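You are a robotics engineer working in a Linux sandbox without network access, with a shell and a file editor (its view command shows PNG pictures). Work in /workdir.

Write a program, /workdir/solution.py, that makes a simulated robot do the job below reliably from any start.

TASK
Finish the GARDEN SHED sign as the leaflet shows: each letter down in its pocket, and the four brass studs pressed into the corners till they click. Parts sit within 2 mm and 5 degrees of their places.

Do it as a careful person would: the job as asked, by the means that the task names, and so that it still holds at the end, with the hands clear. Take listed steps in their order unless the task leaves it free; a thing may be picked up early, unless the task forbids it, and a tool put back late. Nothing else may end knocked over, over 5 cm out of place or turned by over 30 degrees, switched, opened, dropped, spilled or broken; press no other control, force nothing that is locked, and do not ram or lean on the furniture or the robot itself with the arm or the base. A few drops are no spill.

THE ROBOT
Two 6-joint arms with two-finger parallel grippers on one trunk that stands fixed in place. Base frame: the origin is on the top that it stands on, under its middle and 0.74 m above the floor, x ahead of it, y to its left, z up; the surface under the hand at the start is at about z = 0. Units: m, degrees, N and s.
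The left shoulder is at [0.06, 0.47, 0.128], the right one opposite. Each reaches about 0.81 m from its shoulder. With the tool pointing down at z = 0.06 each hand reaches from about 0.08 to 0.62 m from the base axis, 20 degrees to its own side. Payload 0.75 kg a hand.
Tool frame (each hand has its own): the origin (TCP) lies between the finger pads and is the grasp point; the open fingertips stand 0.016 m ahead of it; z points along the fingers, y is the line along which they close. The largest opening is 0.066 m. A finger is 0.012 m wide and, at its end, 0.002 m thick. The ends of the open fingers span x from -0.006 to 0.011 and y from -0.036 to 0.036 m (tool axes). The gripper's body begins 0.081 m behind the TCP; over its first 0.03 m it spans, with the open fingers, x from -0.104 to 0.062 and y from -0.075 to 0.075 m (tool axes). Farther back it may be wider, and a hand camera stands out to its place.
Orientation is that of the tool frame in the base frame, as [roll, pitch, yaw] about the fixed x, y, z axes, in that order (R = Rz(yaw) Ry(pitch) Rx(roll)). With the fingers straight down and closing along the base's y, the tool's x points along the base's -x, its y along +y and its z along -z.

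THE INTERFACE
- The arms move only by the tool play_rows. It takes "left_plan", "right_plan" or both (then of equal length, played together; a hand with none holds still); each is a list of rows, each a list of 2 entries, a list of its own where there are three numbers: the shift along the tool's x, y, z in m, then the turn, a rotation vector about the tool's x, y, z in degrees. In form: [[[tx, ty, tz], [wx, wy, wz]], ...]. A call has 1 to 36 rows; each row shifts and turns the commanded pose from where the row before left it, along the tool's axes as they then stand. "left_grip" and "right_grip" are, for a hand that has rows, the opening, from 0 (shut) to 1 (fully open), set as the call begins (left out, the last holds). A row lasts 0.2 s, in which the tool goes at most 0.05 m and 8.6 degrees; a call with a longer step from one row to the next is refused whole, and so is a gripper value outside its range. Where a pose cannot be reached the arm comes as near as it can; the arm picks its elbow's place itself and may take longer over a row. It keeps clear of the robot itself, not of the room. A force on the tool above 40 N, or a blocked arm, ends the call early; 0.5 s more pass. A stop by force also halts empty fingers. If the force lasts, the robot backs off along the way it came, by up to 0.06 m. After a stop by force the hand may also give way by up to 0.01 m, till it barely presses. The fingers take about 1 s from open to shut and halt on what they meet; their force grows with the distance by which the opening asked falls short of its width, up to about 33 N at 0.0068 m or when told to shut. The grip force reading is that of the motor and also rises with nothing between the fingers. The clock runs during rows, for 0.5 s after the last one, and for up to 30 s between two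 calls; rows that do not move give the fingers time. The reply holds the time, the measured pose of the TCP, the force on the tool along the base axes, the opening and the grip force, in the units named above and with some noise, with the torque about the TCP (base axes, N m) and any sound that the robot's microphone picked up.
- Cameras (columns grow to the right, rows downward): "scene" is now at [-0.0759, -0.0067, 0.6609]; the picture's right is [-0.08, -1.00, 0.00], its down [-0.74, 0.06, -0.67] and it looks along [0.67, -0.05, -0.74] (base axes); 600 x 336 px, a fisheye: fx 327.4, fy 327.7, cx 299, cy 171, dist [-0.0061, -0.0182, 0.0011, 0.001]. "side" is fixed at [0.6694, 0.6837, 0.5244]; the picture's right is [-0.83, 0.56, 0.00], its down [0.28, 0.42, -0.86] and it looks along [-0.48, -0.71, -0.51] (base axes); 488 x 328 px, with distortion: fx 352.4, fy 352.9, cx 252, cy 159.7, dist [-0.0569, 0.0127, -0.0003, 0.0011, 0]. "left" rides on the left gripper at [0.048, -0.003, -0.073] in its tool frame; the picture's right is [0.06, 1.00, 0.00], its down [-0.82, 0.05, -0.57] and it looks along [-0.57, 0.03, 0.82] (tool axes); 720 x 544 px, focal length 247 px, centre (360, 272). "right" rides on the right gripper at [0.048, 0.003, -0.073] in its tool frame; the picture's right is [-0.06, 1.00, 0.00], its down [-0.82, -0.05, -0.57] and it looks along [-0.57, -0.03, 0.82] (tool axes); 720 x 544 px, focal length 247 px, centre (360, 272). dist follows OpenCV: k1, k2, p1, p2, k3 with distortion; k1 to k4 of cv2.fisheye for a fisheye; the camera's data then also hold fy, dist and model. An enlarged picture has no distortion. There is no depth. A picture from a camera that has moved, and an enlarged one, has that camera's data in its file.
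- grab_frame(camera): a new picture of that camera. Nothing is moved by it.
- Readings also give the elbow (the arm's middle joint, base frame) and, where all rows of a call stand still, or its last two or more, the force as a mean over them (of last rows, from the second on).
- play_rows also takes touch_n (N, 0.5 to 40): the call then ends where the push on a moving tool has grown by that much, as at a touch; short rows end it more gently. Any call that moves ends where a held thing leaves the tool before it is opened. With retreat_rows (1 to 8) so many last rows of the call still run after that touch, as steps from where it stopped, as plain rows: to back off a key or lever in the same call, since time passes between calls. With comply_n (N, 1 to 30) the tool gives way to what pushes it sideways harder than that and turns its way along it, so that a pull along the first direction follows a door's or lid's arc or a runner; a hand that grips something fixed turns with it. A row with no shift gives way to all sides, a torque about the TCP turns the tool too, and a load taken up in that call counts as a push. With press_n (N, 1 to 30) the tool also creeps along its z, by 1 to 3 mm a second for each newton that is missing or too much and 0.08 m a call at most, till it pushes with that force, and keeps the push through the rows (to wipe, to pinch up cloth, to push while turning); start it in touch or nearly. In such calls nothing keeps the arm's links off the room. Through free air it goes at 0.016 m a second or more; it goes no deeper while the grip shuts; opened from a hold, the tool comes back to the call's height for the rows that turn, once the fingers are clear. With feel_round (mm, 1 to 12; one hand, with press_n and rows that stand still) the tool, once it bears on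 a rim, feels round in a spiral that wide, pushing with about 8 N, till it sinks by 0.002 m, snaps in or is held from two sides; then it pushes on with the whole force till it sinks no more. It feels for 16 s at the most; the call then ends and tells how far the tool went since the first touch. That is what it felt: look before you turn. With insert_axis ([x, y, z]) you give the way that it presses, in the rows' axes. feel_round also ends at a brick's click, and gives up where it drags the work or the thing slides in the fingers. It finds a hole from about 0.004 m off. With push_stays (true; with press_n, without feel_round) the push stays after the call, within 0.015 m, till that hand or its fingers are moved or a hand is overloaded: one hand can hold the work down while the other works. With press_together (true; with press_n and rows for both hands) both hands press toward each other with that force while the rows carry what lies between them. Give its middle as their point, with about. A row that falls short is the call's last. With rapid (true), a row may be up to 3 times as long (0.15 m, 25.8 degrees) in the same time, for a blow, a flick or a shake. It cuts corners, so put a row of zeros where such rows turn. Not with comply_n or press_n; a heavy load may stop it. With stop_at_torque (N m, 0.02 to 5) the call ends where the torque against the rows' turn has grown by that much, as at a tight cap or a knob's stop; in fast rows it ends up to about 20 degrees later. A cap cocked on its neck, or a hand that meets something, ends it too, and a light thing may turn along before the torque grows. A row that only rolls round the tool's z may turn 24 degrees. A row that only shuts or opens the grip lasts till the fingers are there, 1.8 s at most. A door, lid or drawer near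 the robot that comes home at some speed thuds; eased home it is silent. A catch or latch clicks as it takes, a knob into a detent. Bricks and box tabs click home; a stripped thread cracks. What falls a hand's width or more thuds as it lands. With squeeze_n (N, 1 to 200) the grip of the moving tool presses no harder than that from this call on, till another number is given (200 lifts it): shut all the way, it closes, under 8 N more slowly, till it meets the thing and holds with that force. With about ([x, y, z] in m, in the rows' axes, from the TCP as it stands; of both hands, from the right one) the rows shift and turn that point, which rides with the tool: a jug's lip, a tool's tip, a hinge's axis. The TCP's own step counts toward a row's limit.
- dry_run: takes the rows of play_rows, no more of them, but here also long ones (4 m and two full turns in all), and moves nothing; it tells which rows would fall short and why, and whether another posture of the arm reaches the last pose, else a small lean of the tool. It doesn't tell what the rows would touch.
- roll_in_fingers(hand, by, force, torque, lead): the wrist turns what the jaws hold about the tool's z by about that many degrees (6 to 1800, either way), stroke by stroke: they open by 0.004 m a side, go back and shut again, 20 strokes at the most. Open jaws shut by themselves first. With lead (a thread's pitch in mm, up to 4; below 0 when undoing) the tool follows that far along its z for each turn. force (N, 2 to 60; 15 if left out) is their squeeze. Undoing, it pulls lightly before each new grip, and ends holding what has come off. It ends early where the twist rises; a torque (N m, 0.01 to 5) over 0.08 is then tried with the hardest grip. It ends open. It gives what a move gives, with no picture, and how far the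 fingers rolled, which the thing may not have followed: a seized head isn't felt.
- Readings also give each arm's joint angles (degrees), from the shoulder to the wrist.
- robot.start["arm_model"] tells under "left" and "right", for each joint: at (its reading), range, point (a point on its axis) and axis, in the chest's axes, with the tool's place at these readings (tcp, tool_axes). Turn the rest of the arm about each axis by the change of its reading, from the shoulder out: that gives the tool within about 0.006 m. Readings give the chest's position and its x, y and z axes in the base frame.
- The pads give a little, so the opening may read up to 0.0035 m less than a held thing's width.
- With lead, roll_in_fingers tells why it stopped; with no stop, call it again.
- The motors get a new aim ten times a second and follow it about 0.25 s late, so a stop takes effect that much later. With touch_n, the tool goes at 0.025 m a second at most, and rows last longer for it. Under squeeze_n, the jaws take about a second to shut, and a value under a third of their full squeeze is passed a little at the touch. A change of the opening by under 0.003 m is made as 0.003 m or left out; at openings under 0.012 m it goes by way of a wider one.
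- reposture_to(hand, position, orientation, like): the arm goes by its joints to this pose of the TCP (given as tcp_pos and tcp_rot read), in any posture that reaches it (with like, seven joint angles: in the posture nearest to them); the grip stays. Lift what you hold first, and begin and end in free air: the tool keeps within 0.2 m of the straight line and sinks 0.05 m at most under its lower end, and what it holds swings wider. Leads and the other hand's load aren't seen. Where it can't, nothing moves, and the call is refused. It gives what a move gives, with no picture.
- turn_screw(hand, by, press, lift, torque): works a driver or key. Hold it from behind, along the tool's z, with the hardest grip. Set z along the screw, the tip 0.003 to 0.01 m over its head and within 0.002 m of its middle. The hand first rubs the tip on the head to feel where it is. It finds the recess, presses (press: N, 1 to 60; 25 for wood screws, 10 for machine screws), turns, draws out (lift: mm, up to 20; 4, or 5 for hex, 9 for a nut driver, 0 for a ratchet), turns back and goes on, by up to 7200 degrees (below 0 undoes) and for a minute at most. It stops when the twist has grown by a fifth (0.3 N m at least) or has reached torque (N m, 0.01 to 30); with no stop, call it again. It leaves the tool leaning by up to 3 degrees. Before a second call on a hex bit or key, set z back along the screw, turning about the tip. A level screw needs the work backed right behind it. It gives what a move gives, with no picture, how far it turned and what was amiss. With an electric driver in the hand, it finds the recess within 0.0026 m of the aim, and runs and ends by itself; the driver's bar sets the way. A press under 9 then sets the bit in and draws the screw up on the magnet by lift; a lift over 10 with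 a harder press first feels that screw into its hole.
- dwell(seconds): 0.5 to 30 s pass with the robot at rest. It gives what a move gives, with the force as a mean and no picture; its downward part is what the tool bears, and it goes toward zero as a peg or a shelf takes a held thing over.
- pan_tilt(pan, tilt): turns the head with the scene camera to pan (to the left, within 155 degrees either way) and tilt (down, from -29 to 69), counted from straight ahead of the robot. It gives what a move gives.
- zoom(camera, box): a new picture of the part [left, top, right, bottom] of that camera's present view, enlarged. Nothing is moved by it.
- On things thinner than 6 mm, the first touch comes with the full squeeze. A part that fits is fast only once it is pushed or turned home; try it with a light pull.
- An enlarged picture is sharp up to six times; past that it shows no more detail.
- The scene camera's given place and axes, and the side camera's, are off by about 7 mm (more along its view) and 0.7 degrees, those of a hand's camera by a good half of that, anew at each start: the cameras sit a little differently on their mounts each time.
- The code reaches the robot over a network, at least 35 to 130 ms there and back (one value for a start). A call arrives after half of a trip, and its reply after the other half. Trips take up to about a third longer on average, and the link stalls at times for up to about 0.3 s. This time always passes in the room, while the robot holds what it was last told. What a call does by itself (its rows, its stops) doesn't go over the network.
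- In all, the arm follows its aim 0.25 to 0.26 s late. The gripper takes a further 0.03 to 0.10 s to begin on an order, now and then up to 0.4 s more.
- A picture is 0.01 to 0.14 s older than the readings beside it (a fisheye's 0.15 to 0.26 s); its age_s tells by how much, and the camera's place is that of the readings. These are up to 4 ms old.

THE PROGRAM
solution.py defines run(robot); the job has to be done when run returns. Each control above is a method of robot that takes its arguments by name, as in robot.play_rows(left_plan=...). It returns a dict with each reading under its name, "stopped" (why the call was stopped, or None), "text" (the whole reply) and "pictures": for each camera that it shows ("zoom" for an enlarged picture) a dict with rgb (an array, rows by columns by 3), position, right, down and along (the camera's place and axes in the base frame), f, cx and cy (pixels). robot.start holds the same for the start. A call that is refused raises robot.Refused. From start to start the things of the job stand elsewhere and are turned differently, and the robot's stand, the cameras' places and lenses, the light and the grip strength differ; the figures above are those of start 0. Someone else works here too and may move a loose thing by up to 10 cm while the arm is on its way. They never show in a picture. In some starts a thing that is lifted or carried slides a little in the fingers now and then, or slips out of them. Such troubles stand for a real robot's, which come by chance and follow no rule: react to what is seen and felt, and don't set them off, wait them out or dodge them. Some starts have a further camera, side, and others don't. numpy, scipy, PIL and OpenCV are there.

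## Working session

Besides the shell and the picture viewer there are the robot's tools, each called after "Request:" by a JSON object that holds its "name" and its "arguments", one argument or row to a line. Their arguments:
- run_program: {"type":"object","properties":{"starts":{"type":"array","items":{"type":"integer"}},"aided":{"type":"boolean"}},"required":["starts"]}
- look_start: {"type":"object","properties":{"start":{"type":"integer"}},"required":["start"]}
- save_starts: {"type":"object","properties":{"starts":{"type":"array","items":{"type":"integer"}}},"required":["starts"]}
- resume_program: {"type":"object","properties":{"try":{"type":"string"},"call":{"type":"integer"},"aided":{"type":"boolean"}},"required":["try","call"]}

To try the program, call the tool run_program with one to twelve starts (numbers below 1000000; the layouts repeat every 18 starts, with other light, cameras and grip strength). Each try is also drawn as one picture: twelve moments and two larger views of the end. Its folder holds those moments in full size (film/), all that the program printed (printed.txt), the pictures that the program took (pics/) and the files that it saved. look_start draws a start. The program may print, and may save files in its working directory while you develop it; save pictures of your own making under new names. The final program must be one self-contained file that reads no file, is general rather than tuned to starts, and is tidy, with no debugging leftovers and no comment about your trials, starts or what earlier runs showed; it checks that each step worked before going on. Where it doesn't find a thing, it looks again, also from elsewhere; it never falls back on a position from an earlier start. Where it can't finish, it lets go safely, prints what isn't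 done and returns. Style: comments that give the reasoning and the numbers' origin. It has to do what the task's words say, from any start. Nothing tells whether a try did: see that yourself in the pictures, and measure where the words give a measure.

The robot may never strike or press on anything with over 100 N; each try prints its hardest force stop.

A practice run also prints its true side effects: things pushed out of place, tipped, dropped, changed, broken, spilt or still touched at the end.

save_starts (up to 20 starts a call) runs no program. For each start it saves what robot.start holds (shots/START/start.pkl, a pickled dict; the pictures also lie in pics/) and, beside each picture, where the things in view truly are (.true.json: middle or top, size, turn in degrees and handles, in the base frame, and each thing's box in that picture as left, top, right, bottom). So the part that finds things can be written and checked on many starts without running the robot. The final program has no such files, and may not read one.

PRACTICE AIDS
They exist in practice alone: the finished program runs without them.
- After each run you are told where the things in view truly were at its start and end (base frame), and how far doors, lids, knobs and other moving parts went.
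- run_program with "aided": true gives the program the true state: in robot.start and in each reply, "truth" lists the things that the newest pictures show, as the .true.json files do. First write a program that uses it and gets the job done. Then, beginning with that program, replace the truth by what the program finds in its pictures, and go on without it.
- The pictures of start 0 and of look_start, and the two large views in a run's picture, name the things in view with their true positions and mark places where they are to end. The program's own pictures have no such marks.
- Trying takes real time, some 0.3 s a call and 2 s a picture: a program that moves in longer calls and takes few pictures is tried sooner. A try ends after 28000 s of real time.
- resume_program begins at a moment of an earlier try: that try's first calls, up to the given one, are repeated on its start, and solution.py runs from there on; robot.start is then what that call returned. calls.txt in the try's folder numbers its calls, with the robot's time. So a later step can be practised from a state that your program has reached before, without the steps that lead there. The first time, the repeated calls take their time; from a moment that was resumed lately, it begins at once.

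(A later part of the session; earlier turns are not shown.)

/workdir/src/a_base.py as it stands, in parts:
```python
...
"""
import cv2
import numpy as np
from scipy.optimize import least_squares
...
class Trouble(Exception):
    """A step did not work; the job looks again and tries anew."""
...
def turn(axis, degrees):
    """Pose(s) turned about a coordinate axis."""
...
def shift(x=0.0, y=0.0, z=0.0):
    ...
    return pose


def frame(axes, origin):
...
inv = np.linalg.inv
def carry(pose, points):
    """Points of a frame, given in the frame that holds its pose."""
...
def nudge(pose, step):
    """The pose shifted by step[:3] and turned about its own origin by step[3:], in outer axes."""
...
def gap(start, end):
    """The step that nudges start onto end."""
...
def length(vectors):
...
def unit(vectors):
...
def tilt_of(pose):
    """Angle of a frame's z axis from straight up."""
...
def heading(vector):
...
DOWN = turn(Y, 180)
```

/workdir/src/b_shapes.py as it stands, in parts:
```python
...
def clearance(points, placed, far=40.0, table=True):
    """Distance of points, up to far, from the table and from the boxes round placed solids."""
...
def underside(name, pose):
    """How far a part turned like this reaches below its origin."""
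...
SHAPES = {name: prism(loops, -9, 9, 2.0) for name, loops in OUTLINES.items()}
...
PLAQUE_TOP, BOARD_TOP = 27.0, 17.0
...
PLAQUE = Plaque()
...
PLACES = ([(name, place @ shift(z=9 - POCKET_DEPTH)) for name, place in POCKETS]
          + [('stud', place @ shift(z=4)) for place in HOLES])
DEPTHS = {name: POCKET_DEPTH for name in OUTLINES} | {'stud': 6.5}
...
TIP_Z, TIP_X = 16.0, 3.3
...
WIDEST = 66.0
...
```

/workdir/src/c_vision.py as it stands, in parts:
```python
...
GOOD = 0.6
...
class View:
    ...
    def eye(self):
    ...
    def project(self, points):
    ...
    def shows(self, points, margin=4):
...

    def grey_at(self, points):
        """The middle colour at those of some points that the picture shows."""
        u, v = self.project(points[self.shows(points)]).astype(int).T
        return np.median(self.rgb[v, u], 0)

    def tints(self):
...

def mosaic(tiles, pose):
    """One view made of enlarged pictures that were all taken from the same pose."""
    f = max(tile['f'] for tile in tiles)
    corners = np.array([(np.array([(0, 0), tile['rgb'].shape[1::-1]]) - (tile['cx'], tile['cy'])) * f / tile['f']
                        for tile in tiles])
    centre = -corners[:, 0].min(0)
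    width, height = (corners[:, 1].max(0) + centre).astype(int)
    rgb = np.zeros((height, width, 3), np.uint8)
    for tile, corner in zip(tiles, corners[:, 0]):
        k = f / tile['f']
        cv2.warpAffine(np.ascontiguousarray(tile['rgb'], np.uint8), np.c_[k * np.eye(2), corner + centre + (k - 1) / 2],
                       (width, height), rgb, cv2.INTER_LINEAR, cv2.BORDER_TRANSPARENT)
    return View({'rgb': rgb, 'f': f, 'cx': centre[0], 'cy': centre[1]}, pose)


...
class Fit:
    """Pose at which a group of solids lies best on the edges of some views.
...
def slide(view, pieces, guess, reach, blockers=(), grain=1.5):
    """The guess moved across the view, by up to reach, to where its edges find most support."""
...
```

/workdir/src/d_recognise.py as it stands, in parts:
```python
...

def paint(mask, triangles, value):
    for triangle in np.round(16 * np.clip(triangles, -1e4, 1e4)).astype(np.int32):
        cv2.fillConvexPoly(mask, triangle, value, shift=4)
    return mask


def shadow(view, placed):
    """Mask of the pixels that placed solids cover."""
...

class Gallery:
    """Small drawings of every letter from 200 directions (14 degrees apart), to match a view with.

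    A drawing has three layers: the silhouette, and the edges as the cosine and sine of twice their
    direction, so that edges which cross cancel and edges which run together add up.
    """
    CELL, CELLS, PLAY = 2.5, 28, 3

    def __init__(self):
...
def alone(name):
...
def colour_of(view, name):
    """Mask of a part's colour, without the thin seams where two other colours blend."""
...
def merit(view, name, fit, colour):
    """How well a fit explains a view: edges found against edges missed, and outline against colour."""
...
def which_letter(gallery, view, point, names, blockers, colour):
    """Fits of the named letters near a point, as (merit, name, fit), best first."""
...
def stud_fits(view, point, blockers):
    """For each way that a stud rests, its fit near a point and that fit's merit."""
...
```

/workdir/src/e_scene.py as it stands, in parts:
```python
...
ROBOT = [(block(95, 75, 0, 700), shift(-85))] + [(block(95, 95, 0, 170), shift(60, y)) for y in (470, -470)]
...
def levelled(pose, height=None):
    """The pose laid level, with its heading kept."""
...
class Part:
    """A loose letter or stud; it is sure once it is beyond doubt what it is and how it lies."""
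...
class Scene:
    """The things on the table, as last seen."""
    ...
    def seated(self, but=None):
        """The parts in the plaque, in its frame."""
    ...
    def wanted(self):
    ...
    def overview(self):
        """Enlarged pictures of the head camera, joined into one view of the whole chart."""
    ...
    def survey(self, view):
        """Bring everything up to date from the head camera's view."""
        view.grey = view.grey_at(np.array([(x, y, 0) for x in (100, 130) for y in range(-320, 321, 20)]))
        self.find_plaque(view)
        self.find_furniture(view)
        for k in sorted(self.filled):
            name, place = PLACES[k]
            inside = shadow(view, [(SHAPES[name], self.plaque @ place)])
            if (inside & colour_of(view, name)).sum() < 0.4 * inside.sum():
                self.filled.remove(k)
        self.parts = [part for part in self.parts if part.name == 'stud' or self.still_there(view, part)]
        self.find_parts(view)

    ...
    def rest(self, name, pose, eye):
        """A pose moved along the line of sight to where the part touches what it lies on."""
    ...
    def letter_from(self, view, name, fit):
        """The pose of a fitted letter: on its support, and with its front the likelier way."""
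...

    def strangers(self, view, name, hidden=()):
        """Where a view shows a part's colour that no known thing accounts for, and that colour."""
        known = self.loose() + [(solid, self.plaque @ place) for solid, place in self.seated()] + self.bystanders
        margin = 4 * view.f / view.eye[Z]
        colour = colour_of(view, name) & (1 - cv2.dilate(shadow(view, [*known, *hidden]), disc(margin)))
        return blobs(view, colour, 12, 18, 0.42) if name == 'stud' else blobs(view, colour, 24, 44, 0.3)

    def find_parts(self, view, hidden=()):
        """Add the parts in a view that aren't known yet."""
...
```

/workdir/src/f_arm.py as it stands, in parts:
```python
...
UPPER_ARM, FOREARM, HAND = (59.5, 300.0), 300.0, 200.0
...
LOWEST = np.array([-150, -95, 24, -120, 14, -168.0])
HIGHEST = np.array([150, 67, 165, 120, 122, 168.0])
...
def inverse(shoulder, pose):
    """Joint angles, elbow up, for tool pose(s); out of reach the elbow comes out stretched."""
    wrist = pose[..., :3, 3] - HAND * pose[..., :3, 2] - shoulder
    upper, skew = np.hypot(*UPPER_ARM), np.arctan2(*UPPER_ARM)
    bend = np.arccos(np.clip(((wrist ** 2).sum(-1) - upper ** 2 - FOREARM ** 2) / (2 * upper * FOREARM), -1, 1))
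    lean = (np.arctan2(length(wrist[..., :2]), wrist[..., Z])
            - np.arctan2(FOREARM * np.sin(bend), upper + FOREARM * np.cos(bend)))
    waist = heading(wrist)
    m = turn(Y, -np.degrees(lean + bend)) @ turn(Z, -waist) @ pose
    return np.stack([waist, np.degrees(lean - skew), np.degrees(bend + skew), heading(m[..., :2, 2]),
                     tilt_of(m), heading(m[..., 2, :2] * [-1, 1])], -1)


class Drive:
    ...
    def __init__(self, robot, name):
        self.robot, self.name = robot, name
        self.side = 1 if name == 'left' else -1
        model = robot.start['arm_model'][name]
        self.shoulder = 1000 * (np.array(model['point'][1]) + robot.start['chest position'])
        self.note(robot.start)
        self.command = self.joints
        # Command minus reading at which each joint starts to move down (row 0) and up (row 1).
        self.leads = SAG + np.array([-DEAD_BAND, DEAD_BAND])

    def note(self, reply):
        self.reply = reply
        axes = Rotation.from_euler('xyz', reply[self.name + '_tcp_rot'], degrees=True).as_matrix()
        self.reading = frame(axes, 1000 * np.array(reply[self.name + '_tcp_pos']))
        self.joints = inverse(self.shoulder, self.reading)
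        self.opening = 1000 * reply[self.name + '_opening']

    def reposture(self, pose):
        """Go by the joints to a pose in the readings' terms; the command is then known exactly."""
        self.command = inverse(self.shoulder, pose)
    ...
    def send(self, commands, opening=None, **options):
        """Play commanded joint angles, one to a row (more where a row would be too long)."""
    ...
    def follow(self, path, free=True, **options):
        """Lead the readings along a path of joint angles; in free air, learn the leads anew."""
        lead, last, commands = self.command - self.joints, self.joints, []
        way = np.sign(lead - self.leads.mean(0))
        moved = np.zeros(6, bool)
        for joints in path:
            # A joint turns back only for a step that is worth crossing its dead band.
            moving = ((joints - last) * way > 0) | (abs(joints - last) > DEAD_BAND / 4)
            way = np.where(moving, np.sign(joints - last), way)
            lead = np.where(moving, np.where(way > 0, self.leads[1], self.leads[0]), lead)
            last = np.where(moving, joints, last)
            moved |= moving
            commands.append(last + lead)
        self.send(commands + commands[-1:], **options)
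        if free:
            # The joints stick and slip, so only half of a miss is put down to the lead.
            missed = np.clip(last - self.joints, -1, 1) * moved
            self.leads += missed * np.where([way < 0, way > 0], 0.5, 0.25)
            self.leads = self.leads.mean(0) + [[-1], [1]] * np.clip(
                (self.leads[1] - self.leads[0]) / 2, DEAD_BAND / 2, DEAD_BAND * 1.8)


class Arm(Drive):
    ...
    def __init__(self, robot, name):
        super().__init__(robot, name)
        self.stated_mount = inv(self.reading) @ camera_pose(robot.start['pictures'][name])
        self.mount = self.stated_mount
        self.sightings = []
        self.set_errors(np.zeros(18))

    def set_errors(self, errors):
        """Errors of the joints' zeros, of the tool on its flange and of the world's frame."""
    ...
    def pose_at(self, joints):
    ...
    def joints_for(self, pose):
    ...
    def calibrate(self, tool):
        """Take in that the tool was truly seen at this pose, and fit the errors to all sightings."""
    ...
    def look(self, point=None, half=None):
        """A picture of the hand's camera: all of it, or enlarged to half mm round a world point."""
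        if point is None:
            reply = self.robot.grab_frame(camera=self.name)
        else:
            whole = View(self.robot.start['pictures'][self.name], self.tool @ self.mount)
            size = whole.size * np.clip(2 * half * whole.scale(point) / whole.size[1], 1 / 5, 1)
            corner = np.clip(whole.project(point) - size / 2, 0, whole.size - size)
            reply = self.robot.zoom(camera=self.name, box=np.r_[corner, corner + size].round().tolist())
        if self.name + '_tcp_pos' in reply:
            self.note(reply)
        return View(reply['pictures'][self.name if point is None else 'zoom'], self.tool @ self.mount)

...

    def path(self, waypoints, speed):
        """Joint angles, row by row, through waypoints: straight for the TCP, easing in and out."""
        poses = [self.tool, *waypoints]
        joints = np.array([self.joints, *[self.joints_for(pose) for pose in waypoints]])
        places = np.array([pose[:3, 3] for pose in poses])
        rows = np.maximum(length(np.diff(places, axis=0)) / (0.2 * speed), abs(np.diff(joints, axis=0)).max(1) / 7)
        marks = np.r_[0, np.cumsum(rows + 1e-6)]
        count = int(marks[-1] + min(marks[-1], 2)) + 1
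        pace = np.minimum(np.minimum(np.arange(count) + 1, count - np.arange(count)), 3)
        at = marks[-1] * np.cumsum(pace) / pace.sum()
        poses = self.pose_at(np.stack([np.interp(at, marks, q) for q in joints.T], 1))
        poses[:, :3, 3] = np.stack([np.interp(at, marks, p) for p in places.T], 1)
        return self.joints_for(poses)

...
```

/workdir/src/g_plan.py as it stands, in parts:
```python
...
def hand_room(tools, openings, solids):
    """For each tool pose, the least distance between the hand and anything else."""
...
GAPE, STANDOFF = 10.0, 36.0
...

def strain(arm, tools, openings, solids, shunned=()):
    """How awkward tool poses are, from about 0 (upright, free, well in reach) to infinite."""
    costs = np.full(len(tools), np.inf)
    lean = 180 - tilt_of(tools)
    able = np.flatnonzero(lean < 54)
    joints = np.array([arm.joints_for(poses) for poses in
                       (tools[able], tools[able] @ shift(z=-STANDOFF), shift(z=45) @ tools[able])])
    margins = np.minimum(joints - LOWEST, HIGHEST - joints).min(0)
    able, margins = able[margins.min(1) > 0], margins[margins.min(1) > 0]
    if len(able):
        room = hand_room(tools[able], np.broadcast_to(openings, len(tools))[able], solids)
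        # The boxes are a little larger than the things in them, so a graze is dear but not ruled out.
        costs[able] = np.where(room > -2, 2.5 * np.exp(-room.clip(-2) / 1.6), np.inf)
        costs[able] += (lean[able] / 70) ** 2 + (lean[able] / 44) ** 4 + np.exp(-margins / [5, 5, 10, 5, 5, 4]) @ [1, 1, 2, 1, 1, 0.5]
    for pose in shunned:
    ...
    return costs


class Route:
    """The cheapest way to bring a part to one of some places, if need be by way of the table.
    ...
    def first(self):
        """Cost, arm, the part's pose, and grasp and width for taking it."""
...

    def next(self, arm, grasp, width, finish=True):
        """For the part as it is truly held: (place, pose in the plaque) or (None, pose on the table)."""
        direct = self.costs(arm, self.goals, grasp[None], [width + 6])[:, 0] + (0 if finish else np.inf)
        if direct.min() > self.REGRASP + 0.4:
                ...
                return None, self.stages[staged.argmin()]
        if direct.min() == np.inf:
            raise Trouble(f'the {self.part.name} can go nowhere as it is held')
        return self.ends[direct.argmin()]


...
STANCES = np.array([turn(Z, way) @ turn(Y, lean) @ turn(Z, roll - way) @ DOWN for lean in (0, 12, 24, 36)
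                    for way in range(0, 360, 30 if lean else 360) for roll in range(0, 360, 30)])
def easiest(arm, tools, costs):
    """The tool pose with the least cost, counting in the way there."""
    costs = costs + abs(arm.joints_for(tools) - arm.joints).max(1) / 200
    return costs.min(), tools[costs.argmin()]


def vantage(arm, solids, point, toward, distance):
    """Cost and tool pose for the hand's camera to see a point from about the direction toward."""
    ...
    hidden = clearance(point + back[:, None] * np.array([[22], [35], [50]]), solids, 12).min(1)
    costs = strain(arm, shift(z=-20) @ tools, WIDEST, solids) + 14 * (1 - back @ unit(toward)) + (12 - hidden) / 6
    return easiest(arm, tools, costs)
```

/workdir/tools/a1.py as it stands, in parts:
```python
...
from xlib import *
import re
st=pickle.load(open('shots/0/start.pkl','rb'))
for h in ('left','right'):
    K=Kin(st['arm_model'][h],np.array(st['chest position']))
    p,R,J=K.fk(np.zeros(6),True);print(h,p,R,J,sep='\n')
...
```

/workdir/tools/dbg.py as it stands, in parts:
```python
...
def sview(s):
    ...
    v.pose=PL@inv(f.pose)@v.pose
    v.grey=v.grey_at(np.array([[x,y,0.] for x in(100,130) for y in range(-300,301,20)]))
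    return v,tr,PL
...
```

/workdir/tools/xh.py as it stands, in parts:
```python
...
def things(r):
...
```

View /workdir/start0/pics/000_right.png

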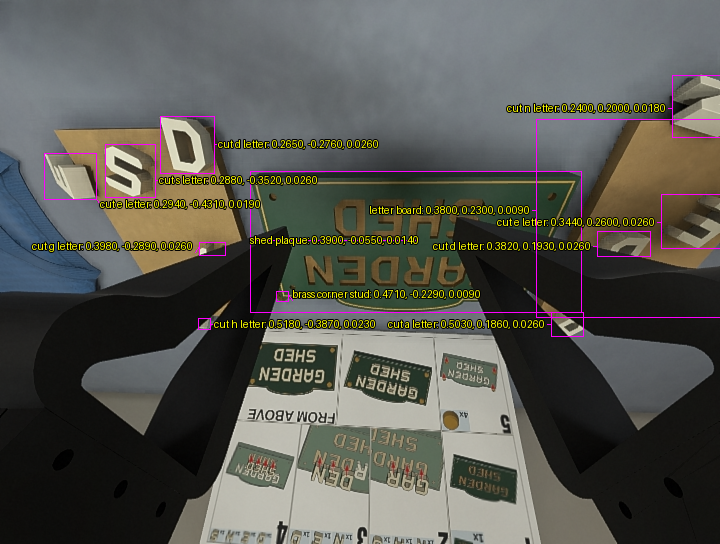

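```bash
cd /workdir && python - <<'E'
import re
p='src/f_arm.py';s=open(p).read()
s=s.replace('''    """Joint angles, elbow up, for tool pose(s); out of reach the elbow comes out stretched."""''',
'''    """Joint angles, elbow up, for tool pose(s); out of reach the elbow comes out below its range."""''')
s=s.replace('''    bend = np.arccos(np.clip(((wrist ** 2).sum(-1) - upper ** 2 - FOREARM ** 2) / (2 * upper * FOREARM), -1, 1))
''','''    bend = np.arccos(np.clip(((wrist ** 2).sum(-1) - upper ** 2 - FOREARM ** 2) / (2 * upper * FOREARM), -1, 0.995))
''')
s=s.replace('''        self.note(robot.start)
        self.command''','''        self.snapped = False
        self.note(robot.start)
        self.command''')
s=s.replace('''        self.opening = 1000 * reply[self.name + '_opening']
''','''        self.opening = 1000 * reply[self.name + '_opening']
        self.force = np.array(reply[self.name + '_force'])
        self.snapped |= bool(re.search('heard:.*(snap|click)', reply['text']))
''')
s=s.replace('''        lead, last, commands = self.command - self.joints, self.joints, []
''','''        lead, last, commands = np.clip(self.command - self.joints, *self.leads + [[-0.2], [0.2]]), self.joints, []
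''')
s=s.replace('''        self.sightings = []
        self.set_errors''','''        self.grey = None
        self.sightings = []
        self.set_errors''')
s=s.replace('''self.tool @ self.mount)

    def find_fingertips''','''self.tool @ self.mount, self.grey)

    def find_fingertips''')
i=s.index('    def path(self')
s=s[:i]+'''    def line(self, start, end):
        """Joint angles along a straight line between two tool poses, kept within the joints' ranges."""
        step = gap(start, end)
        shares = np.linspace(0, 1, int(length(step[:3]) / 12) + 2)
        knots = self.joints_for(np.array([nudge(start, share * step) for share in shares]))
        if abs(np.diff(knots, axis=0)).max() > 90:
            raise Trouble(f'the {self.name} wrist would have to turn past its end')
        return knots.clip(LOWEST - 6, HIGHEST + 3)

    def glide(self, knots, speed, **options):
        """Go through knots of joint angles at up to speed (mm/s) and 35 degrees/s, easing in and out."""
        knots = np.vstack([self.joints, knots])
        ways = length(np.diff(self.pose_at(knots)[:, :3, 3], axis=0))
        rows = np.maximum(ways / (0.2 * speed), abs(np.diff(knots, axis=0)).max(1) / 7)
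        marks = np.r_[0, np.cumsum(rows + 1e-6)]
        count = int(marks[-1] + min(marks[-1], 2)) + 1
        pace = np.minimum(np.minimum(np.arange(count) + 1, count - np.arange(count)), 3)
        at = marks[-1] * np.cumsum(pace) / pace.sum()
        self.follow(np.stack([np.interp(at, marks, angles) for angles in knots.T], 1), **options)

    def move(self, tool, speed, **options):
        self.glide(self.line(self.tool, tool), speed, **options)

    def grip(self, opening):
        self.send([self.command], opening)
'''
open(p,'w').write(s)

p='src/a_base.py';s=open(p).read()
s=s.replace('import cv2\n','import re\n\nimport cv2\n');open(p,'w').write(s)

p='src/c_vision.py';s=open(p).read()
s=s.replace('''    def grey_at(self, points):
        """The middle colour at those of some points that the picture shows."""
        u, v = self.project(points[self.shows(points)]).astype(int).T
        return np.median(self.rgb[v, u], 0)
''','''    def colours_at(self, points, hidden=()):
        """The colours at those of some points that the picture shows."""
        u, v = self.project(points[self.shows(points)]).astype(int).T
        return self.rgb[v, u][shadow(self, hidden)[v, u] == 0]
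''')
# paint and shadow belong with the views
q='src/d_recognise.py';d=open(q).read()
i=d.index('def paint(');j=d.index('class Gallery')
moved=d[i:j];d=d[:i]+d[j:];open(q,'w').write(d)
s=s.replace('def mosaic(',moved+'def mosaic(');open(p,'w').write(s)

p='src/e_scene.py';s=open(p).read()
s=s.replace("view.grey = view.grey_at(np.array([(x, y, 0) for x in (100, 130) for y in range(-320, 321, 20)]))",
"view.grey = np.median(view.colours_at(np.array([(x, y, 0) for x in (100, 130) for y in range(-320, 321, 20)])), 0)")
open(p,'w').write(s)
p='tools/dbg.py';s=open(p).read()
s=s.replace("v.grey=v.grey_at(np.array([[x,y,0.] for x in(100,130) for y in range(-300,301,20)]))","v.grey=np.median(v.colours_at(np.array([[x,y,0.] for x in(100,130) for y in range(-300,301,20)])),0)");open(p,'w').write(s)
E
cat > src/h_hand.py <<'E'


# ---------------------------------------------------------------- what a hand does

# A part is brought this high over the plaque's face, clear of the letters that stand out by 11.
HOVER = 22.0
# The golden angle spreads any number of tries evenly round a point.
SCATTER = 0.2 * np.arange(9)[:, None] * turn(Z, 137.5 * np.arange(9))[:, :2, 0]


class Hand(Arm):
    """An arm at work in the scene. Only one is out at a time; its partner is parked meanwhile."""

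    def __init__(self, robot, name, scene):
        super().__init__(robot, name)
        self.scene, self.partner = scene, None
        self.held, self.width = None, 0  # the part in the fingers, posed in the tool's frame
        self.shunned = []  # tool poses at which something went wrong
        # Beside its own shoulder the hand is out of the head camera's sight.
        self.home = shift(250, self.side * 520, 250) @ DOWN
        self.reposture(self.home)
        self.parked = True

    def park(self):
        if not self.parked:
            self.travel(self.pose_at(inverse(self.shoulder, self.home)))
            self.reposture(self.home)
            self.parked = True

    def travel(self, tool, opening=None):
        """Go up, across and down to a tool pose, no higher than it takes to clear everything."""
        self.partner.park()
        self.parked = False
        solids, start, ways = self.scene.solids(), self.tool, []
        for height in range(85, 250, 20):
            up, down = (self.line(pose, shift(z=max(height - pose[2, 3], 0)) @ pose) for pose in (start, tool))
            across = np.linspace(up[-1], down[-1], 40)
            tools = self.pose_at(across)
            room = hand_room(tools, max(self.opening, opening or 0), solids).min()
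            if self.held:
                points = carry(self.held.pose, SHAPES[self.held.name].points[::8])
                room = min(room, clearance(points @ tools[:, :3, :3].transpose(0, 2, 1) + tools[:, None, :3, 3], solids).min())
            ways.append((room - height / 100, np.vstack([up, across, down[::-1]])))
            if room > 13:
                break
        self.glide(max(ways, key=lambda way: way[0])[1], 220, opening=opening)

    def back_off(self):
        """After trouble: let go of what isn't held, and come away the way the fingers point."""
        if self.held and abs(self.opening - self.width) > 5:
            self.held = None
        if not self.parked and self.tool[2, 3] < 70:
            if self.held:
                self.move(shift(z=STANDOFF) @ self.tool, 60, free=False)
            else:
                self.grip(min(self.opening + 6, WIDEST))
                self.move(self.tool @ shift(z=-STANDOFF), 60, free=False)

    # ------------------------------------------------------------ seeing

    def get_bearings(self):
        """Calibrate the arm and its camera by looking at the plaque from four postures."""
        scene = self.scene
        self.sightings, greys = [], []
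        self.set_errors(np.zeros(18))
        toward = heading(scene.plaque[:3, 3] - self.shoulder)
        # Near and far, rolled both ways and leaning to either side, so that every joint's error shows.
        for reach, swing, roll, way, lean in ((400, 0, 0, 0, 20), (530, 0, 90, 0, 0), (460, 8, -120, 90, 22),
                                              (460, -8, -20, -90, 22)):
            self.travel(shift(*self.shoulder[:2], 150) @ turn(Z, toward + swing) @ shift(reach)
                        @ turn(Z, way) @ turn(Y, -lean) @ turn(Z, roll - way) @ DOWN, WIDEST)
            if self.mount is self.stated_mount and not self.find_fingertips():
                continue
            view, pieces = self.look(), [(PLAQUE, np.eye(4))]
            fit = max((Fit([view], pieces, scene.plaque, [10, 10, 10, 3, 3, 3], 4, self.fingers(),
                           slide(view, pieces, scene.plaque @ turn(Z, twist), 28, self.fingers(), 2.5)[0])
                       for twist in (-3, 0, 3)), key=lambda fit: fit.score)
            if fit.score > GOOD:
                self.calibrate(scene.plaque @ inv(fit.pose) @ self.tool)
                view.pose = self.tool @ self.mount
                greys.append(view.colours_at(scene.bare(30), self.fingers() + scene.solids()[:-len(ROBOT)]))
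        if len(self.sightings) < 3:
            raise Trouble(f'the {self.name} hand does not see the plaque where it should be')
        self.grey = np.median(np.vstack(greys), 0)

    def refit(self, name, pose, doubt, blockers):
        """Look closely for a part that is expected at a pose, give or take a finger's width."""
        stud = name == 'stud'
        view = self.look(pose[:3, 3], SHAPES[name].radius + 15)
        blockers = [*blockers, *self.fingers()]
        starts = (pose, slide(view, alone(name), pose, 10, blockers, 0.7 if stud else 1.2)[0])
        fits = [Fit([view], alone(name), pose, doubt, 1 if stud else 2.5, blockers, start) for start in starts]
        return max(fits, key=lambda fit: fit.score), view

    def check_hold(self, thorough=False):
        """See how the part lies in the fingers: it may slide, and turn about their closing line."""
        name, tool = self.held.name, self.tool
        if abs(self.opening - self.width) > 5:
            raise Trouble(f'the {name} has left the fingers')
        fit, view = self.refit(name, tool @ self.held.pose, [3, 3, 3, 5, 5, 5], [])
        if thorough or fit.score < 0.75:
            fingers, colour = self.fingers(), colour_of(view, name)
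            pivot = tool @ shift(*self.held.pose[:3, 3] if name == 'stud' else (TIP_X, 0, TIP_Z - 4))
            fits = [fit]
            for pitch in range(-180, 180, 20) if name == 'stud' else range(-60, 61, 12):
                guess = pivot @ turn(Y, pitch) @ inv(pivot) @ tool @ self.held.pose
                fits.append(Fit([view], alone(name), guess, [4, 4, 4, 8, 8, 8], 1.5, fingers,
                                slide(view, alone(name), guess, 10, fingers, 1)[0]))
            fit = max(fits, key=lambda other: merit(view, name, other, colour) + 0.1 * (other is fits[0]))
        if fit.score < 0.5:
            raise Trouble(f'the {name} is not plain to see in the fingers')
        self.held.pose = inv(tool) @ fit.pose
        return view

    def check_plaque(self, close, plaque, part):
        """The plaque's pose as this hand sees it from here, given a close view of a placed solid at it."""
        scene, views = self.scene, [self.look(), close]
        bare, hidden = [(PLAQUE, np.eye(4))], [part, *self.fingers()]
        pieces = bare + scene.seated()
        fit = Fit(views, pieces, plaque, [3, 3, 2, .5, .5, .7], 2.5, hidden)
        if fit.score < 0.7:
            start = slide(views[0], pieces, plaque, 15, hidden, 1.5)[0]
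            fit = max(fit, Fit(views, pieces, start, [4, 4, 2, .5, .5, 2], 3, hidden), key=lambda fit: fit.score)
        if fit.score < GOOD:
            raise Trouble('the plaque is not where it was')
        # The seated letters have play in their pockets, so the last word is the plaque's own.
        hidden += [(solid, fit.pose @ place) for solid, place in scene.seated()]
        plaque = Fit(views, bare, fit.pose, [.5, .5, .7, .3, .3, .2], 0.4, hidden).pose
        scene.plaque = levelled(plaque, PLAQUE_TOP)
        return plaque

    # ------------------------------------------------------------ handling

    def take(self, part, pose, grasp, width):
        """Pick up a loose part, which lies at a pose, with the tool at grasp in the part's frame."""
        scene, name = self.scene, part.name
        self.travel(pose @ grasp @ shift(z=-STANDOFF), width + GAPE)
        scene.parts.remove(part)
        self.shunned.append(pose @ grasp)
        tip = 1 if tilt_of(pose) < 1 or name == 'stud' else 3
        fit = self.refit(name, pose, [5, 5, 2, tip, tip, 8], scene.blockers())[0]
        if fit.score < GOOD:
            raise Trouble(f'the {name} is not where it was')
        tool = fit.pose @ grasp
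        if length(gap(pose @ grasp, tool)[:3]) > 3:
            self.move(tool @ shift(z=-STANDOFF + 6), 60)
        self.move(tool @ shift(z=-11), 60)
        self.move(tool, 35)
        self.grip(0)
        # The pads give, so the opening reads a little under the width.
        if not -3.5 < self.opening - width < 1.5:
            raise Trouble(f'the fingers did not close on the {name} as they should')
        self.held, self.width = Part(name, inv(self.tool) @ fit.pose), width
        # The fingers centre the part between them.
        self.held.pose[Y, 3] = inv(grasp)[Y, 3]
        self.move(shift(z=45) @ self.tool, 70, free=False)
        self.check_hold(thorough=name == 'stud')
        self.shunned.pop()

    def let_go(self, gape):
        self.grip(self.width + gape)
        self.held = None
        self.move(self.tool @ shift(z=-STANDOFF), 60, free=False)

    def put(self, pose):
        """Set the held part down on the table at about a pose, from which it may roll or topple."""
        name = self.held.name

        def at(height):
            return shift(z=height) @ pose @ inv(self.held.pose)

        self.travel(at(HOVER))
        self.check_hold()
        self.move(at(7), 60)
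        self.move(at(-2), 25, free=False)
        self.let_go(GAPE)
        self.scene.parts.append(Part(name, pose, name != 'stud' and tilt_of(pose) < 1))

    def insert(self, k, seat):
        """Bring the held part into place k, where it is to sit at seat in the plaque's frame."""
        name, plaque = self.held.name, self.scene.plaque
        solid, depth = SHAPES[name], DEPTHS[name]
        foot = solid.corners[solid.corners[:, Z] == solid.corners[:, Z].min()]
        bias = aside = np.zeros(2)

        def at(height):
            """The tool's pose with the part's foot this high over the plaque's face."""
            return plaque @ shift(*aside, depth + height) @ seat @ inv(self.held.pose)

        def sight():
            return self.check_plaque(self.check_hold(), plaque, (solid, self.tool @ self.held.pose))

        self.snapped = False
        self.travel(at(HOVER))
        for _ in range(3):
            plaque = sight()
            if strain(self, at(3 - depth)[None], self.width + 6, self.scene.solids(), give=3)[0] == np.inf:
                raise Trouble(f'the {name} cannot go in as it is held now')
            if length(gap(self.tool, at(HOVER))[:3]) < 4:
                break
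            self.move(at(HOVER), 60)
        # The pocket leaves 0.35 of play, about as much as the joints stick and slip. So the part is
        # set down lightly, and if it lands on the rim it is lifted and set down again.
        for scatter in SCATTER:
            aside = bias + scatter
            self.move(at(7), 40)
            self.move(at(2.5), 25)
            self.move(at(-5), 15, free=False)
            plaque = sight()
            lying = carry(inv(plaque) @ self.tool @ self.held.pose, foot)
            if lying[:, Z].max() < -1.8:
                break
            missed = (lying - carry(seat, foot)).mean(0)[:2]
            bias = np.clip(0.3 * bias + 0.7 * (aside - missed), -2.5, 2.5)
            self.move(shift(z=13 - lying[:, Z].max()) @ self.tool, 40, free=False)
        else:
            self.shunned.append(at(3 - depth))
            raise Trouble(f'the {name} does not find its way in')
        self.move(shift(z=-depth - 2 - lying[:, Z].mean()) @ self.tool, 15, free=False)
        self.let_go(6)
        return self.inspect(name, seat, plaque)

    def inspect(self, name, seat, plaque):
        """The pose of a part that should be in its place, and how high its highest corner stands proud."""
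        fit, view = self.refit(name, plaque @ seat, [2, 2, 4, 4, 4, 4], self.scene.blockers())
        plaque = self.check_plaque(view, plaque, (SHAPES[name], fit.pose))
        corners = SHAPES[name].corners
        off = carry(inv(plaque) @ fit.pose, corners) - carry(seat, corners)
        if fit.score < GOOD or length(off.mean(0)[:2]) > 2 or off[:, Z].max() > DEPTHS[name] - 1:
            raise Trouble(f'the {name} did not stay in its place')
        return fit.pose, off[:, Z].max()

    def press(self, name, pose, tool):
        """Push a part home with the shut fingertips, which touch it with the tool at a pose."""
        self.travel(shift(z=25) @ tool, 0)
        fit = self.refit(name, pose, [4, 4, 2, 1, 1, 1], self.scene.blockers())[0]
        if fit.score < GOOD:
            raise Trouble(f'the {name} is not where it was')
        tool = shift(*fit.pose[:3, 3] - pose[:3, 3]) @ tool
        self.move(shift(z=8) @ tool, 50)
        self.move(shift(z=3) @ tool, 25)
        # The joints are springs of 1 to 2.4 N/mm. A stud takes up to 25 N, and the reading holds
        # some newtons of friction on top; a letter has nothing to overcome but friction.
        self.snapped = False
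        for beyond in range(4, 41, 3):
            self.move(shift(z=-beyond) @ tool, 20, free=False)
            if self.snapped or self.force[Z] > (34 if name == 'stud' else 15):
                break
        self.move(shift(z=STANDOFF) @ tool, 50, free=False)
E
cat > src/i_job.py <<'E'


# ---------------------------------------------------------------- the job

# The leaflet's steps as indices of PLACES: GAR, DEN, SHED, studs. Within a step the letters that
# are best held by their sides go first, while there is room for the fingers beside them.
ORDER = [[1], [0], [2], [5], [3], [4], [7], [6], [8], [9], [10, 11, 12, 13]]
# A part needs up to three lifts; this leaves room for several mishaps with each.
TRIES = 10


class Job:
    def __init__(self, robot):
        self.robot = robot
        self.scene = Scene(robot)
        self.hands = [Hand(robot, name, self.scene) for name in ('left', 'right')]
        self.hands[0].partner, self.hands[1].partner = self.hands[::-1]
        self.loose_studs = {}  # place -> seat, of the studs that are in but haven't clicked yet
        # From here the head's picture reaches from the robot's foot to the leaflet.
        robot.pan_tilt(pan=0, tilt=56)

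    @property
    def shunned(self):
        return self.hands[0].shunned + self.hands[1].shunned

    @property
    def holder(self):
        return next((hand for hand in self.hands if hand.held), None)

    def survey(self):
        for hand in self.hands:
            hand.park()
        self.scene.survey(self.scene.overview())

    def prepare(self):
        """See what lies where and calibrate both arms on the plaque, which has to lie still for that."""
        self.survey()
        before = self.scene.plaque
        for hand in self.hands:
            hand.get_bearings()
        self.survey()
        if length(gap(before, self.scene.plaque)) > 2:
            raise Trouble('the plaque has moved')

    def view_of(self, point, towards, distance):
        """Bring the handier camera to see a point from one of some directions; None if none can."""
        solids = self.scene.solids()
        _, tool, hand = min(((*vantage(hand, solids, point, toward, distance, self.shunned), hand)
                             for hand in self.hands for toward in towards), key=lambda option: option[0])
        if tool is not None:
            hand.travel(tool)
            return hand

    def study_letter(self, part):
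        scene = self.scene
        face = part.pose[:3, 2] * [1, 1, 0]
        hand = self.view_of(part.point, [(0, 0, 1.2) + face, (0, 0, 1.2) - face], 170)
        scene.parts.remove(part)
        if hand:
            view = hand.look(part.point, 65)
            points = [point for point in scene.strangers(view, 'A', hand.fingers()) if length(point - part.point) < 45]
            names, colour = set(scene.wanted()) - {'stud'}, colour_of(view, 'A')
            found = [fit for point in [part.point, *points[:2]] if points
                     for fit in which_letter(scene.gallery, view, point, names, scene.blockers() + hand.fingers(), colour)]
            _, name, fit = max(found, key=lambda fit: fit[0], default=(0, None, None))
            if name and fit.score > GOOD:
                scene.parts.append(Part(name, scene.letter_from(view, name, fit), True))
            else:
                hand.shunned.append(hand.tool)

    def study_stud(self, part):
        """A stud is small and shiny, so it takes two views to tell where and how it lies."""
        scene, point, sights = self.scene, part.point, []
        aside = turn(Z, heading(point - self.hands[int(point[Y] < 0)].shoulder))[:3, 1]
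        for side in (0.4, -0.4):
            hand = self.view_of(point, [(0, 0, 1) + side * aside], 135)
            view = hand and hand.look(point, 50)
            points = scene.strangers(view, 'stud', hand.fingers(), part) if hand else []
            if not points or min(length(points - point)) > 45:
                scene.parts.remove(part)
                return
            point = min(points, key=lambda other: length(other - point))
            sights.append((view, point, scene.blockers(part) + hand.fingers()))
        scene.parts.remove(part)
        # The point nearest to both lines of sight.
        across = [np.eye(3) - np.outer(*[unit(point - view.eye)] * 2) for view, point, _ in sights]
        point = np.linalg.solve(sum(across), sum(a @ view.eye for a, (view, _, _) in zip(across, sights)))
        fits = [stud_fits(view, point, blockers) for view, _, blockers in sights]
        (_, one), (_, other) = max(zip(*fits), key=lambda pair: pair[0][0] + pair[1][0])
        if min(one.score, other.score) > 0.5:
            pose = nudge(one.pose, gap(one.pose, other.pose) / 2)
            scene.parts.append(Part('stud', scene.rest('stud', pose, pose[:3, 3] + [0, 0, 100]), True))

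    def study(self):
        """Look closely at all that is in doubt; what turns out to be nothing is dropped."""
        doubtful = [part for part in self.scene.parts if not part.sure]
        for part in sorted(doubtful, key=lambda part: part.point[Y]):
            (self.study_stud if part.name == 'stud' else self.study_letter)(part)

    def search(self, name):
        """Look for a part with the hands' cameras, for the head doesn't see behind things."""
        for y, x in ((y, x) for y in (380, 190, 0, -190, -380) for x in (200, 440)):
            hand = self.view_of(np.array([x, y, 0]), [(0, 0, 1)], 260)
            if hand:
                self.scene.find_parts(hand.look([x, y, 0], 150), hand.fingers())
                self.study()
            if any(part.name == name for part in self.scene.parts):
                return

    def fetch(self, places):
        """Pick up the part that is easiest to bring to one of some places; returns its route."""
        scene, name = self.scene, PLACES[places[0]][0]
        self.study()
        if all(part.name != name for part in scene.parts):
            self.search(name)
        routes = [Route(scene, self.hands, part, places, self.shunned) for part in scene.parts if part.name == name]
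        options = [(*route.first(), route) for route in routes]
        if not options or min(option[0] for option in options) == np.inf:
            raise Trouble(f'no {name} can be reached')
        _, hand, pose, grasp, width, route = min(options, key=lambda option: option[0])
        hand.take(route.part, pose, grasp, width)
        return route

    def press(self, name, pose):
        """Press on the highest spot of a part's top, with the fingers as upright as an arm can hold them."""
        triangles = SHAPES[name].triangles
        tops = triangles[triangles[..., Z].min(1) == triangles[..., Z].max()].mean(1)
        spots = carry(pose, [(0, 0, 8)] if name == 'stud' else tops)
        # Lean only across the fingertips' narrow way, so that they still touch with their middle.
        tools = shift(*spots[spots[:, Z].argmax()]) @ STANCES[abs(STANCES[:, 2, 0]) < 0.01] @ shift(-TIP_X, 0, -TIP_Z)
        solids, lean = self.scene.solids(), (180 - tilt_of(tools)) / 24
        _, tool, hand = min(((*easiest(hand, tools, strain(hand, shift(z=10) @ tools, 0, solids, self.shunned) + lean), hand)
                             for hand in self.hands), key=lambda option: option[0])
        if tool is None:
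            raise Trouble(f'the {name} cannot be pressed')
        hand.shunned.append(shift(z=10) @ tool)
        hand.press(name, pose, tool)
        return hand

    def advance(self, places):
        """Make one transfer toward filling one of some places; returns whether a part is under way."""
        scene = self.scene
        route = Route(scene, self.hands, self.holder.held, places, self.shunned) if self.holder else self.fetch(places)
        hand = self.holder
        name = hand.held.name
        k, pose = route.next(hand, inv(hand.held.pose), hand.width)
        if k is None:
            hand.put(pose)
            return True
        lying, proud = hand.insert(k, pose)
        if name == 'stud' and not hand.snapped:
            self.loose_studs[k] = pose
        elif name != 'stud' and proud > 1.5:
            lying, proud = self.press(name, lying).inspect(name, pose, scene.plaque)
        scene.filled.add(k)
        return False

    def fasten(self, k):
        """Press a stud until it clicks."""
        scene = self.scene
        scene.filled.remove(k)
        try:
            if self.press('stud', scene.plaque @ self.loose_studs[k]).snapped:
                del self.loose_studs[k]
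        finally:
            scene.filled.add(k)

    def work(self):
        scene, tries = self.scene, dict.fromkeys(range(-1, len(PLACES)), 0)
        prepared = under_way = False
        while tries[-1] < 3 * TRIES:
            try:
                if not prepared:
                    self.prepare()
                elif not under_way:
                    self.survey()
                prepared, under_way = True, False
                self.loose_studs = {k: seat for k, seat in self.loose_studs.items() if k in scene.filled}
                todo = ([k for k in places if k not in scene.filled or k in self.loose_studs] for places in ORDER)
                places = next((places for places in todo if sum(tries[k] for k in places) < TRIES * len(places)), None)
                if not places:
                    return
                loose = [k for k in places if k in self.loose_studs and tries[k] < TRIES]
                if self.holder and self.holder.held.name != PLACES[places[0]][0]:
                    self.holder.put(anywhere(scene, self.holder))
                elif loose and not self.holder:
                    tries[loose[0]] += 1
                    self.fasten(loose[0])
                else:
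                    places = [k for k in places if k not in scene.filled]
                    if not places:
                        return
                    tries[places[0]] += 1
                    under_way = self.advance(places) or bool(self.loose_studs)
            except (Trouble, self.robot.Refused) as trouble:
                print(f'Trying again: {trouble}')
                tries[-1] += 1
                self.calm()

    def calm(self):
        for hand in self.hands:
            try:
                hand.back_off()
            except Trouble as trouble:
                print(f'While backing off: {trouble}')

    def finish(self):
        """Set down what is still held, take the hands away and say what isn't done."""
        try:
            if self.holder:
                self.holder.put(anywhere(self.scene, self.holder))
            for hand in self.hands:
                hand.park()
        except (Trouble, self.robot.Refused) as trouble:
            print(f'While finishing: {trouble}')
            self.calm()
        undone = [f'{name} (place {k + 1}) is not in' for k, (name, _) in enumerate(PLACES) if k not in self.scene.filled]
        undone += [f'stud (place {k + 1}) has not clicked' for k in self.loose_studs]
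        print('Not done: ' + '; '.join(undone) if undone else 'The sign is finished.')


def run(robot):
    job = Job(robot)
    job.work()
    job.finish()
E
python - <<'E'
p='/workdir/src/g_plan.py';s=open(p).read()
s=s.replace('''def strain(arm, tools, openings, solids, shunned=()):
    """How awkward tool poses are, from about 0 (upright, free, well in reach) to infinite."""''','''def strain(arm, tools, openings, solids, shunned=(), give=0):
    """How awkward tool poses are, from about 0 (upright, free, well in reach) to infinite.

    Give widens the bounds by that many mm and degrees, for poses that can no longer be chosen freely.
    """''')
s=s.replace("lean < 54)","lean < 54 + give)").replace("HIGHEST - joints).min(0)\n","HIGHEST - joints).min(0) + give\n")
s=s.replace("np.where(room > -2, 2.5 * np.exp(-room.clip(-2) / 1.6), np.inf)","np.where(room > -2 - give, 2.5 * np.exp(-room.clip(-5) / 1.6), np.inf)")
s=s.replace('''    def next(self, arm, grasp, width, finish=True):''','''    def next(self, arm, grasp, width):''')
s=s.replace('''[width + 6])[:, 0] + (0 if finish else np.inf)''','''[width + 6])[:, 0]''')
s=s.replace('''        if direct.min() == np.inf:
            raise Trouble(f'the {self.part.name} can go nowhere as it is held')
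        return self.ends[direct.argmin()]
''','''        return self.ends[direct.argmin()] if direct.min() < np.inf else (None, anywhere(self.scene, arm))
''')
s=s.replace('''    """The tool pose with the least cost, counting in the way there."""
    costs = costs + abs(arm.joints_for(tools) - arm.joints).max(1) / 200
    return costs.min(), tools[costs.argmin()]
''','''    """The least cost, counting in the way there, and its tool pose (None if there is none)."""
    costs = costs + abs(arm.joints_for(tools) - arm.joints).max(1) / 200
    return costs.min(), tools[costs.argmin()] if costs.min() < np.inf else None


def anywhere(scene, arm):
    """A pose on a bare spot at which an arm can let go of its part, however that lies in the fingers."""
    bare = scene.bare(50)
    name, held = arm.held.name, arm.held.pose
    tools = shift(*bare[length(bare - (150, arm.side * 120, 0)).argmin()]) @ STANCES
    tools[:, 2, 3] = np.maximum(underside(name, tools @ held) - (tools @ held)[:, 2, 3], TIP_Z + 4)
    tool = easiest(arm, tools, strain(arm, tools, arm.width + GAPE, scene.solids(), give=3))[1]
    if tool is None:
        raise Trouble(f'there is no room to set the {name} down')
    return tool @ held
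''')
s=s.replace("def vantage(arm, solids, point, toward, distance):","def vantage(arm, solids, point, toward, distance, shunned):")
s=s.replace('''    costs = strain(arm, shift(z=-20) @ tools, WIDEST, solids) + 14 * (1 - back @ unit(toward)) + (12 - hidden) / 6
    return easiest(arm, tools, costs)''','''    costs = strain(arm, tools, WIDEST, solids, shunned) + (14 - hand_room(shift(z=-8) @ tools, WIDEST, solids)) / 4
    return easiest(arm, tools, costs + 14 * (1 - back @ unit(np.asarray(toward))) + (12 - hidden) / 6)''')
open(p,'w').write(s)
p='/workdir/src/e_scene.py';s=open(p).read()
s=s.replace('''    def strangers(self, view, name, hidden=()):
        """Where a view shows a part's colour that no known thing accounts for, and that colour."""
        known = self.loose() +''','''    def strangers(self, view, name, hidden=(), but=None):
        """Where a view shows a part's colour that no known thing accounts for."""
        known = self.loose(but) +''')
open(p,'w').write(s)
E
ls runs/011_start37/pics; cat runs/011_start37/calls.txt | sed -n 4,12p
```

```text
000_left.json
000_left.png
000_right.json
000_right.png
000_scene.json
000_scene.png
000_side.json
000_side.png
005_scene.json
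005_scene.png
007_zoom.json
007_zoom.png
008_right.json
008_right.png
011_right.json
011_right.png
014_right.json
014_right.png
016_right.json
016_right.png
020_zoom.json
020_zoom.png
025_zoom.json
025_zoom.png
028_zoom.json
028_zoom.png
032_zoom.json
032_zoom.png
034_right.json
034_right.png
044_zoom.json
044_zoom.png
045_right.json
045_right.png
047_zoom.json
047_zoom.png
048_right.json
048_right.png
050_zoom.json
050_zoom.png
063_zoom.json
063_zoom.png
4 5.7 s grab_frame
5 9.2 s play_rows
6 9.3 s zoom
7 9.6 s grab_frame
8 13.5 s play_rows
9 13.7 s grab_frame
10 20.9 s play_rows
11 21.0 s grab_frame
12 24.8 s play_rows
```

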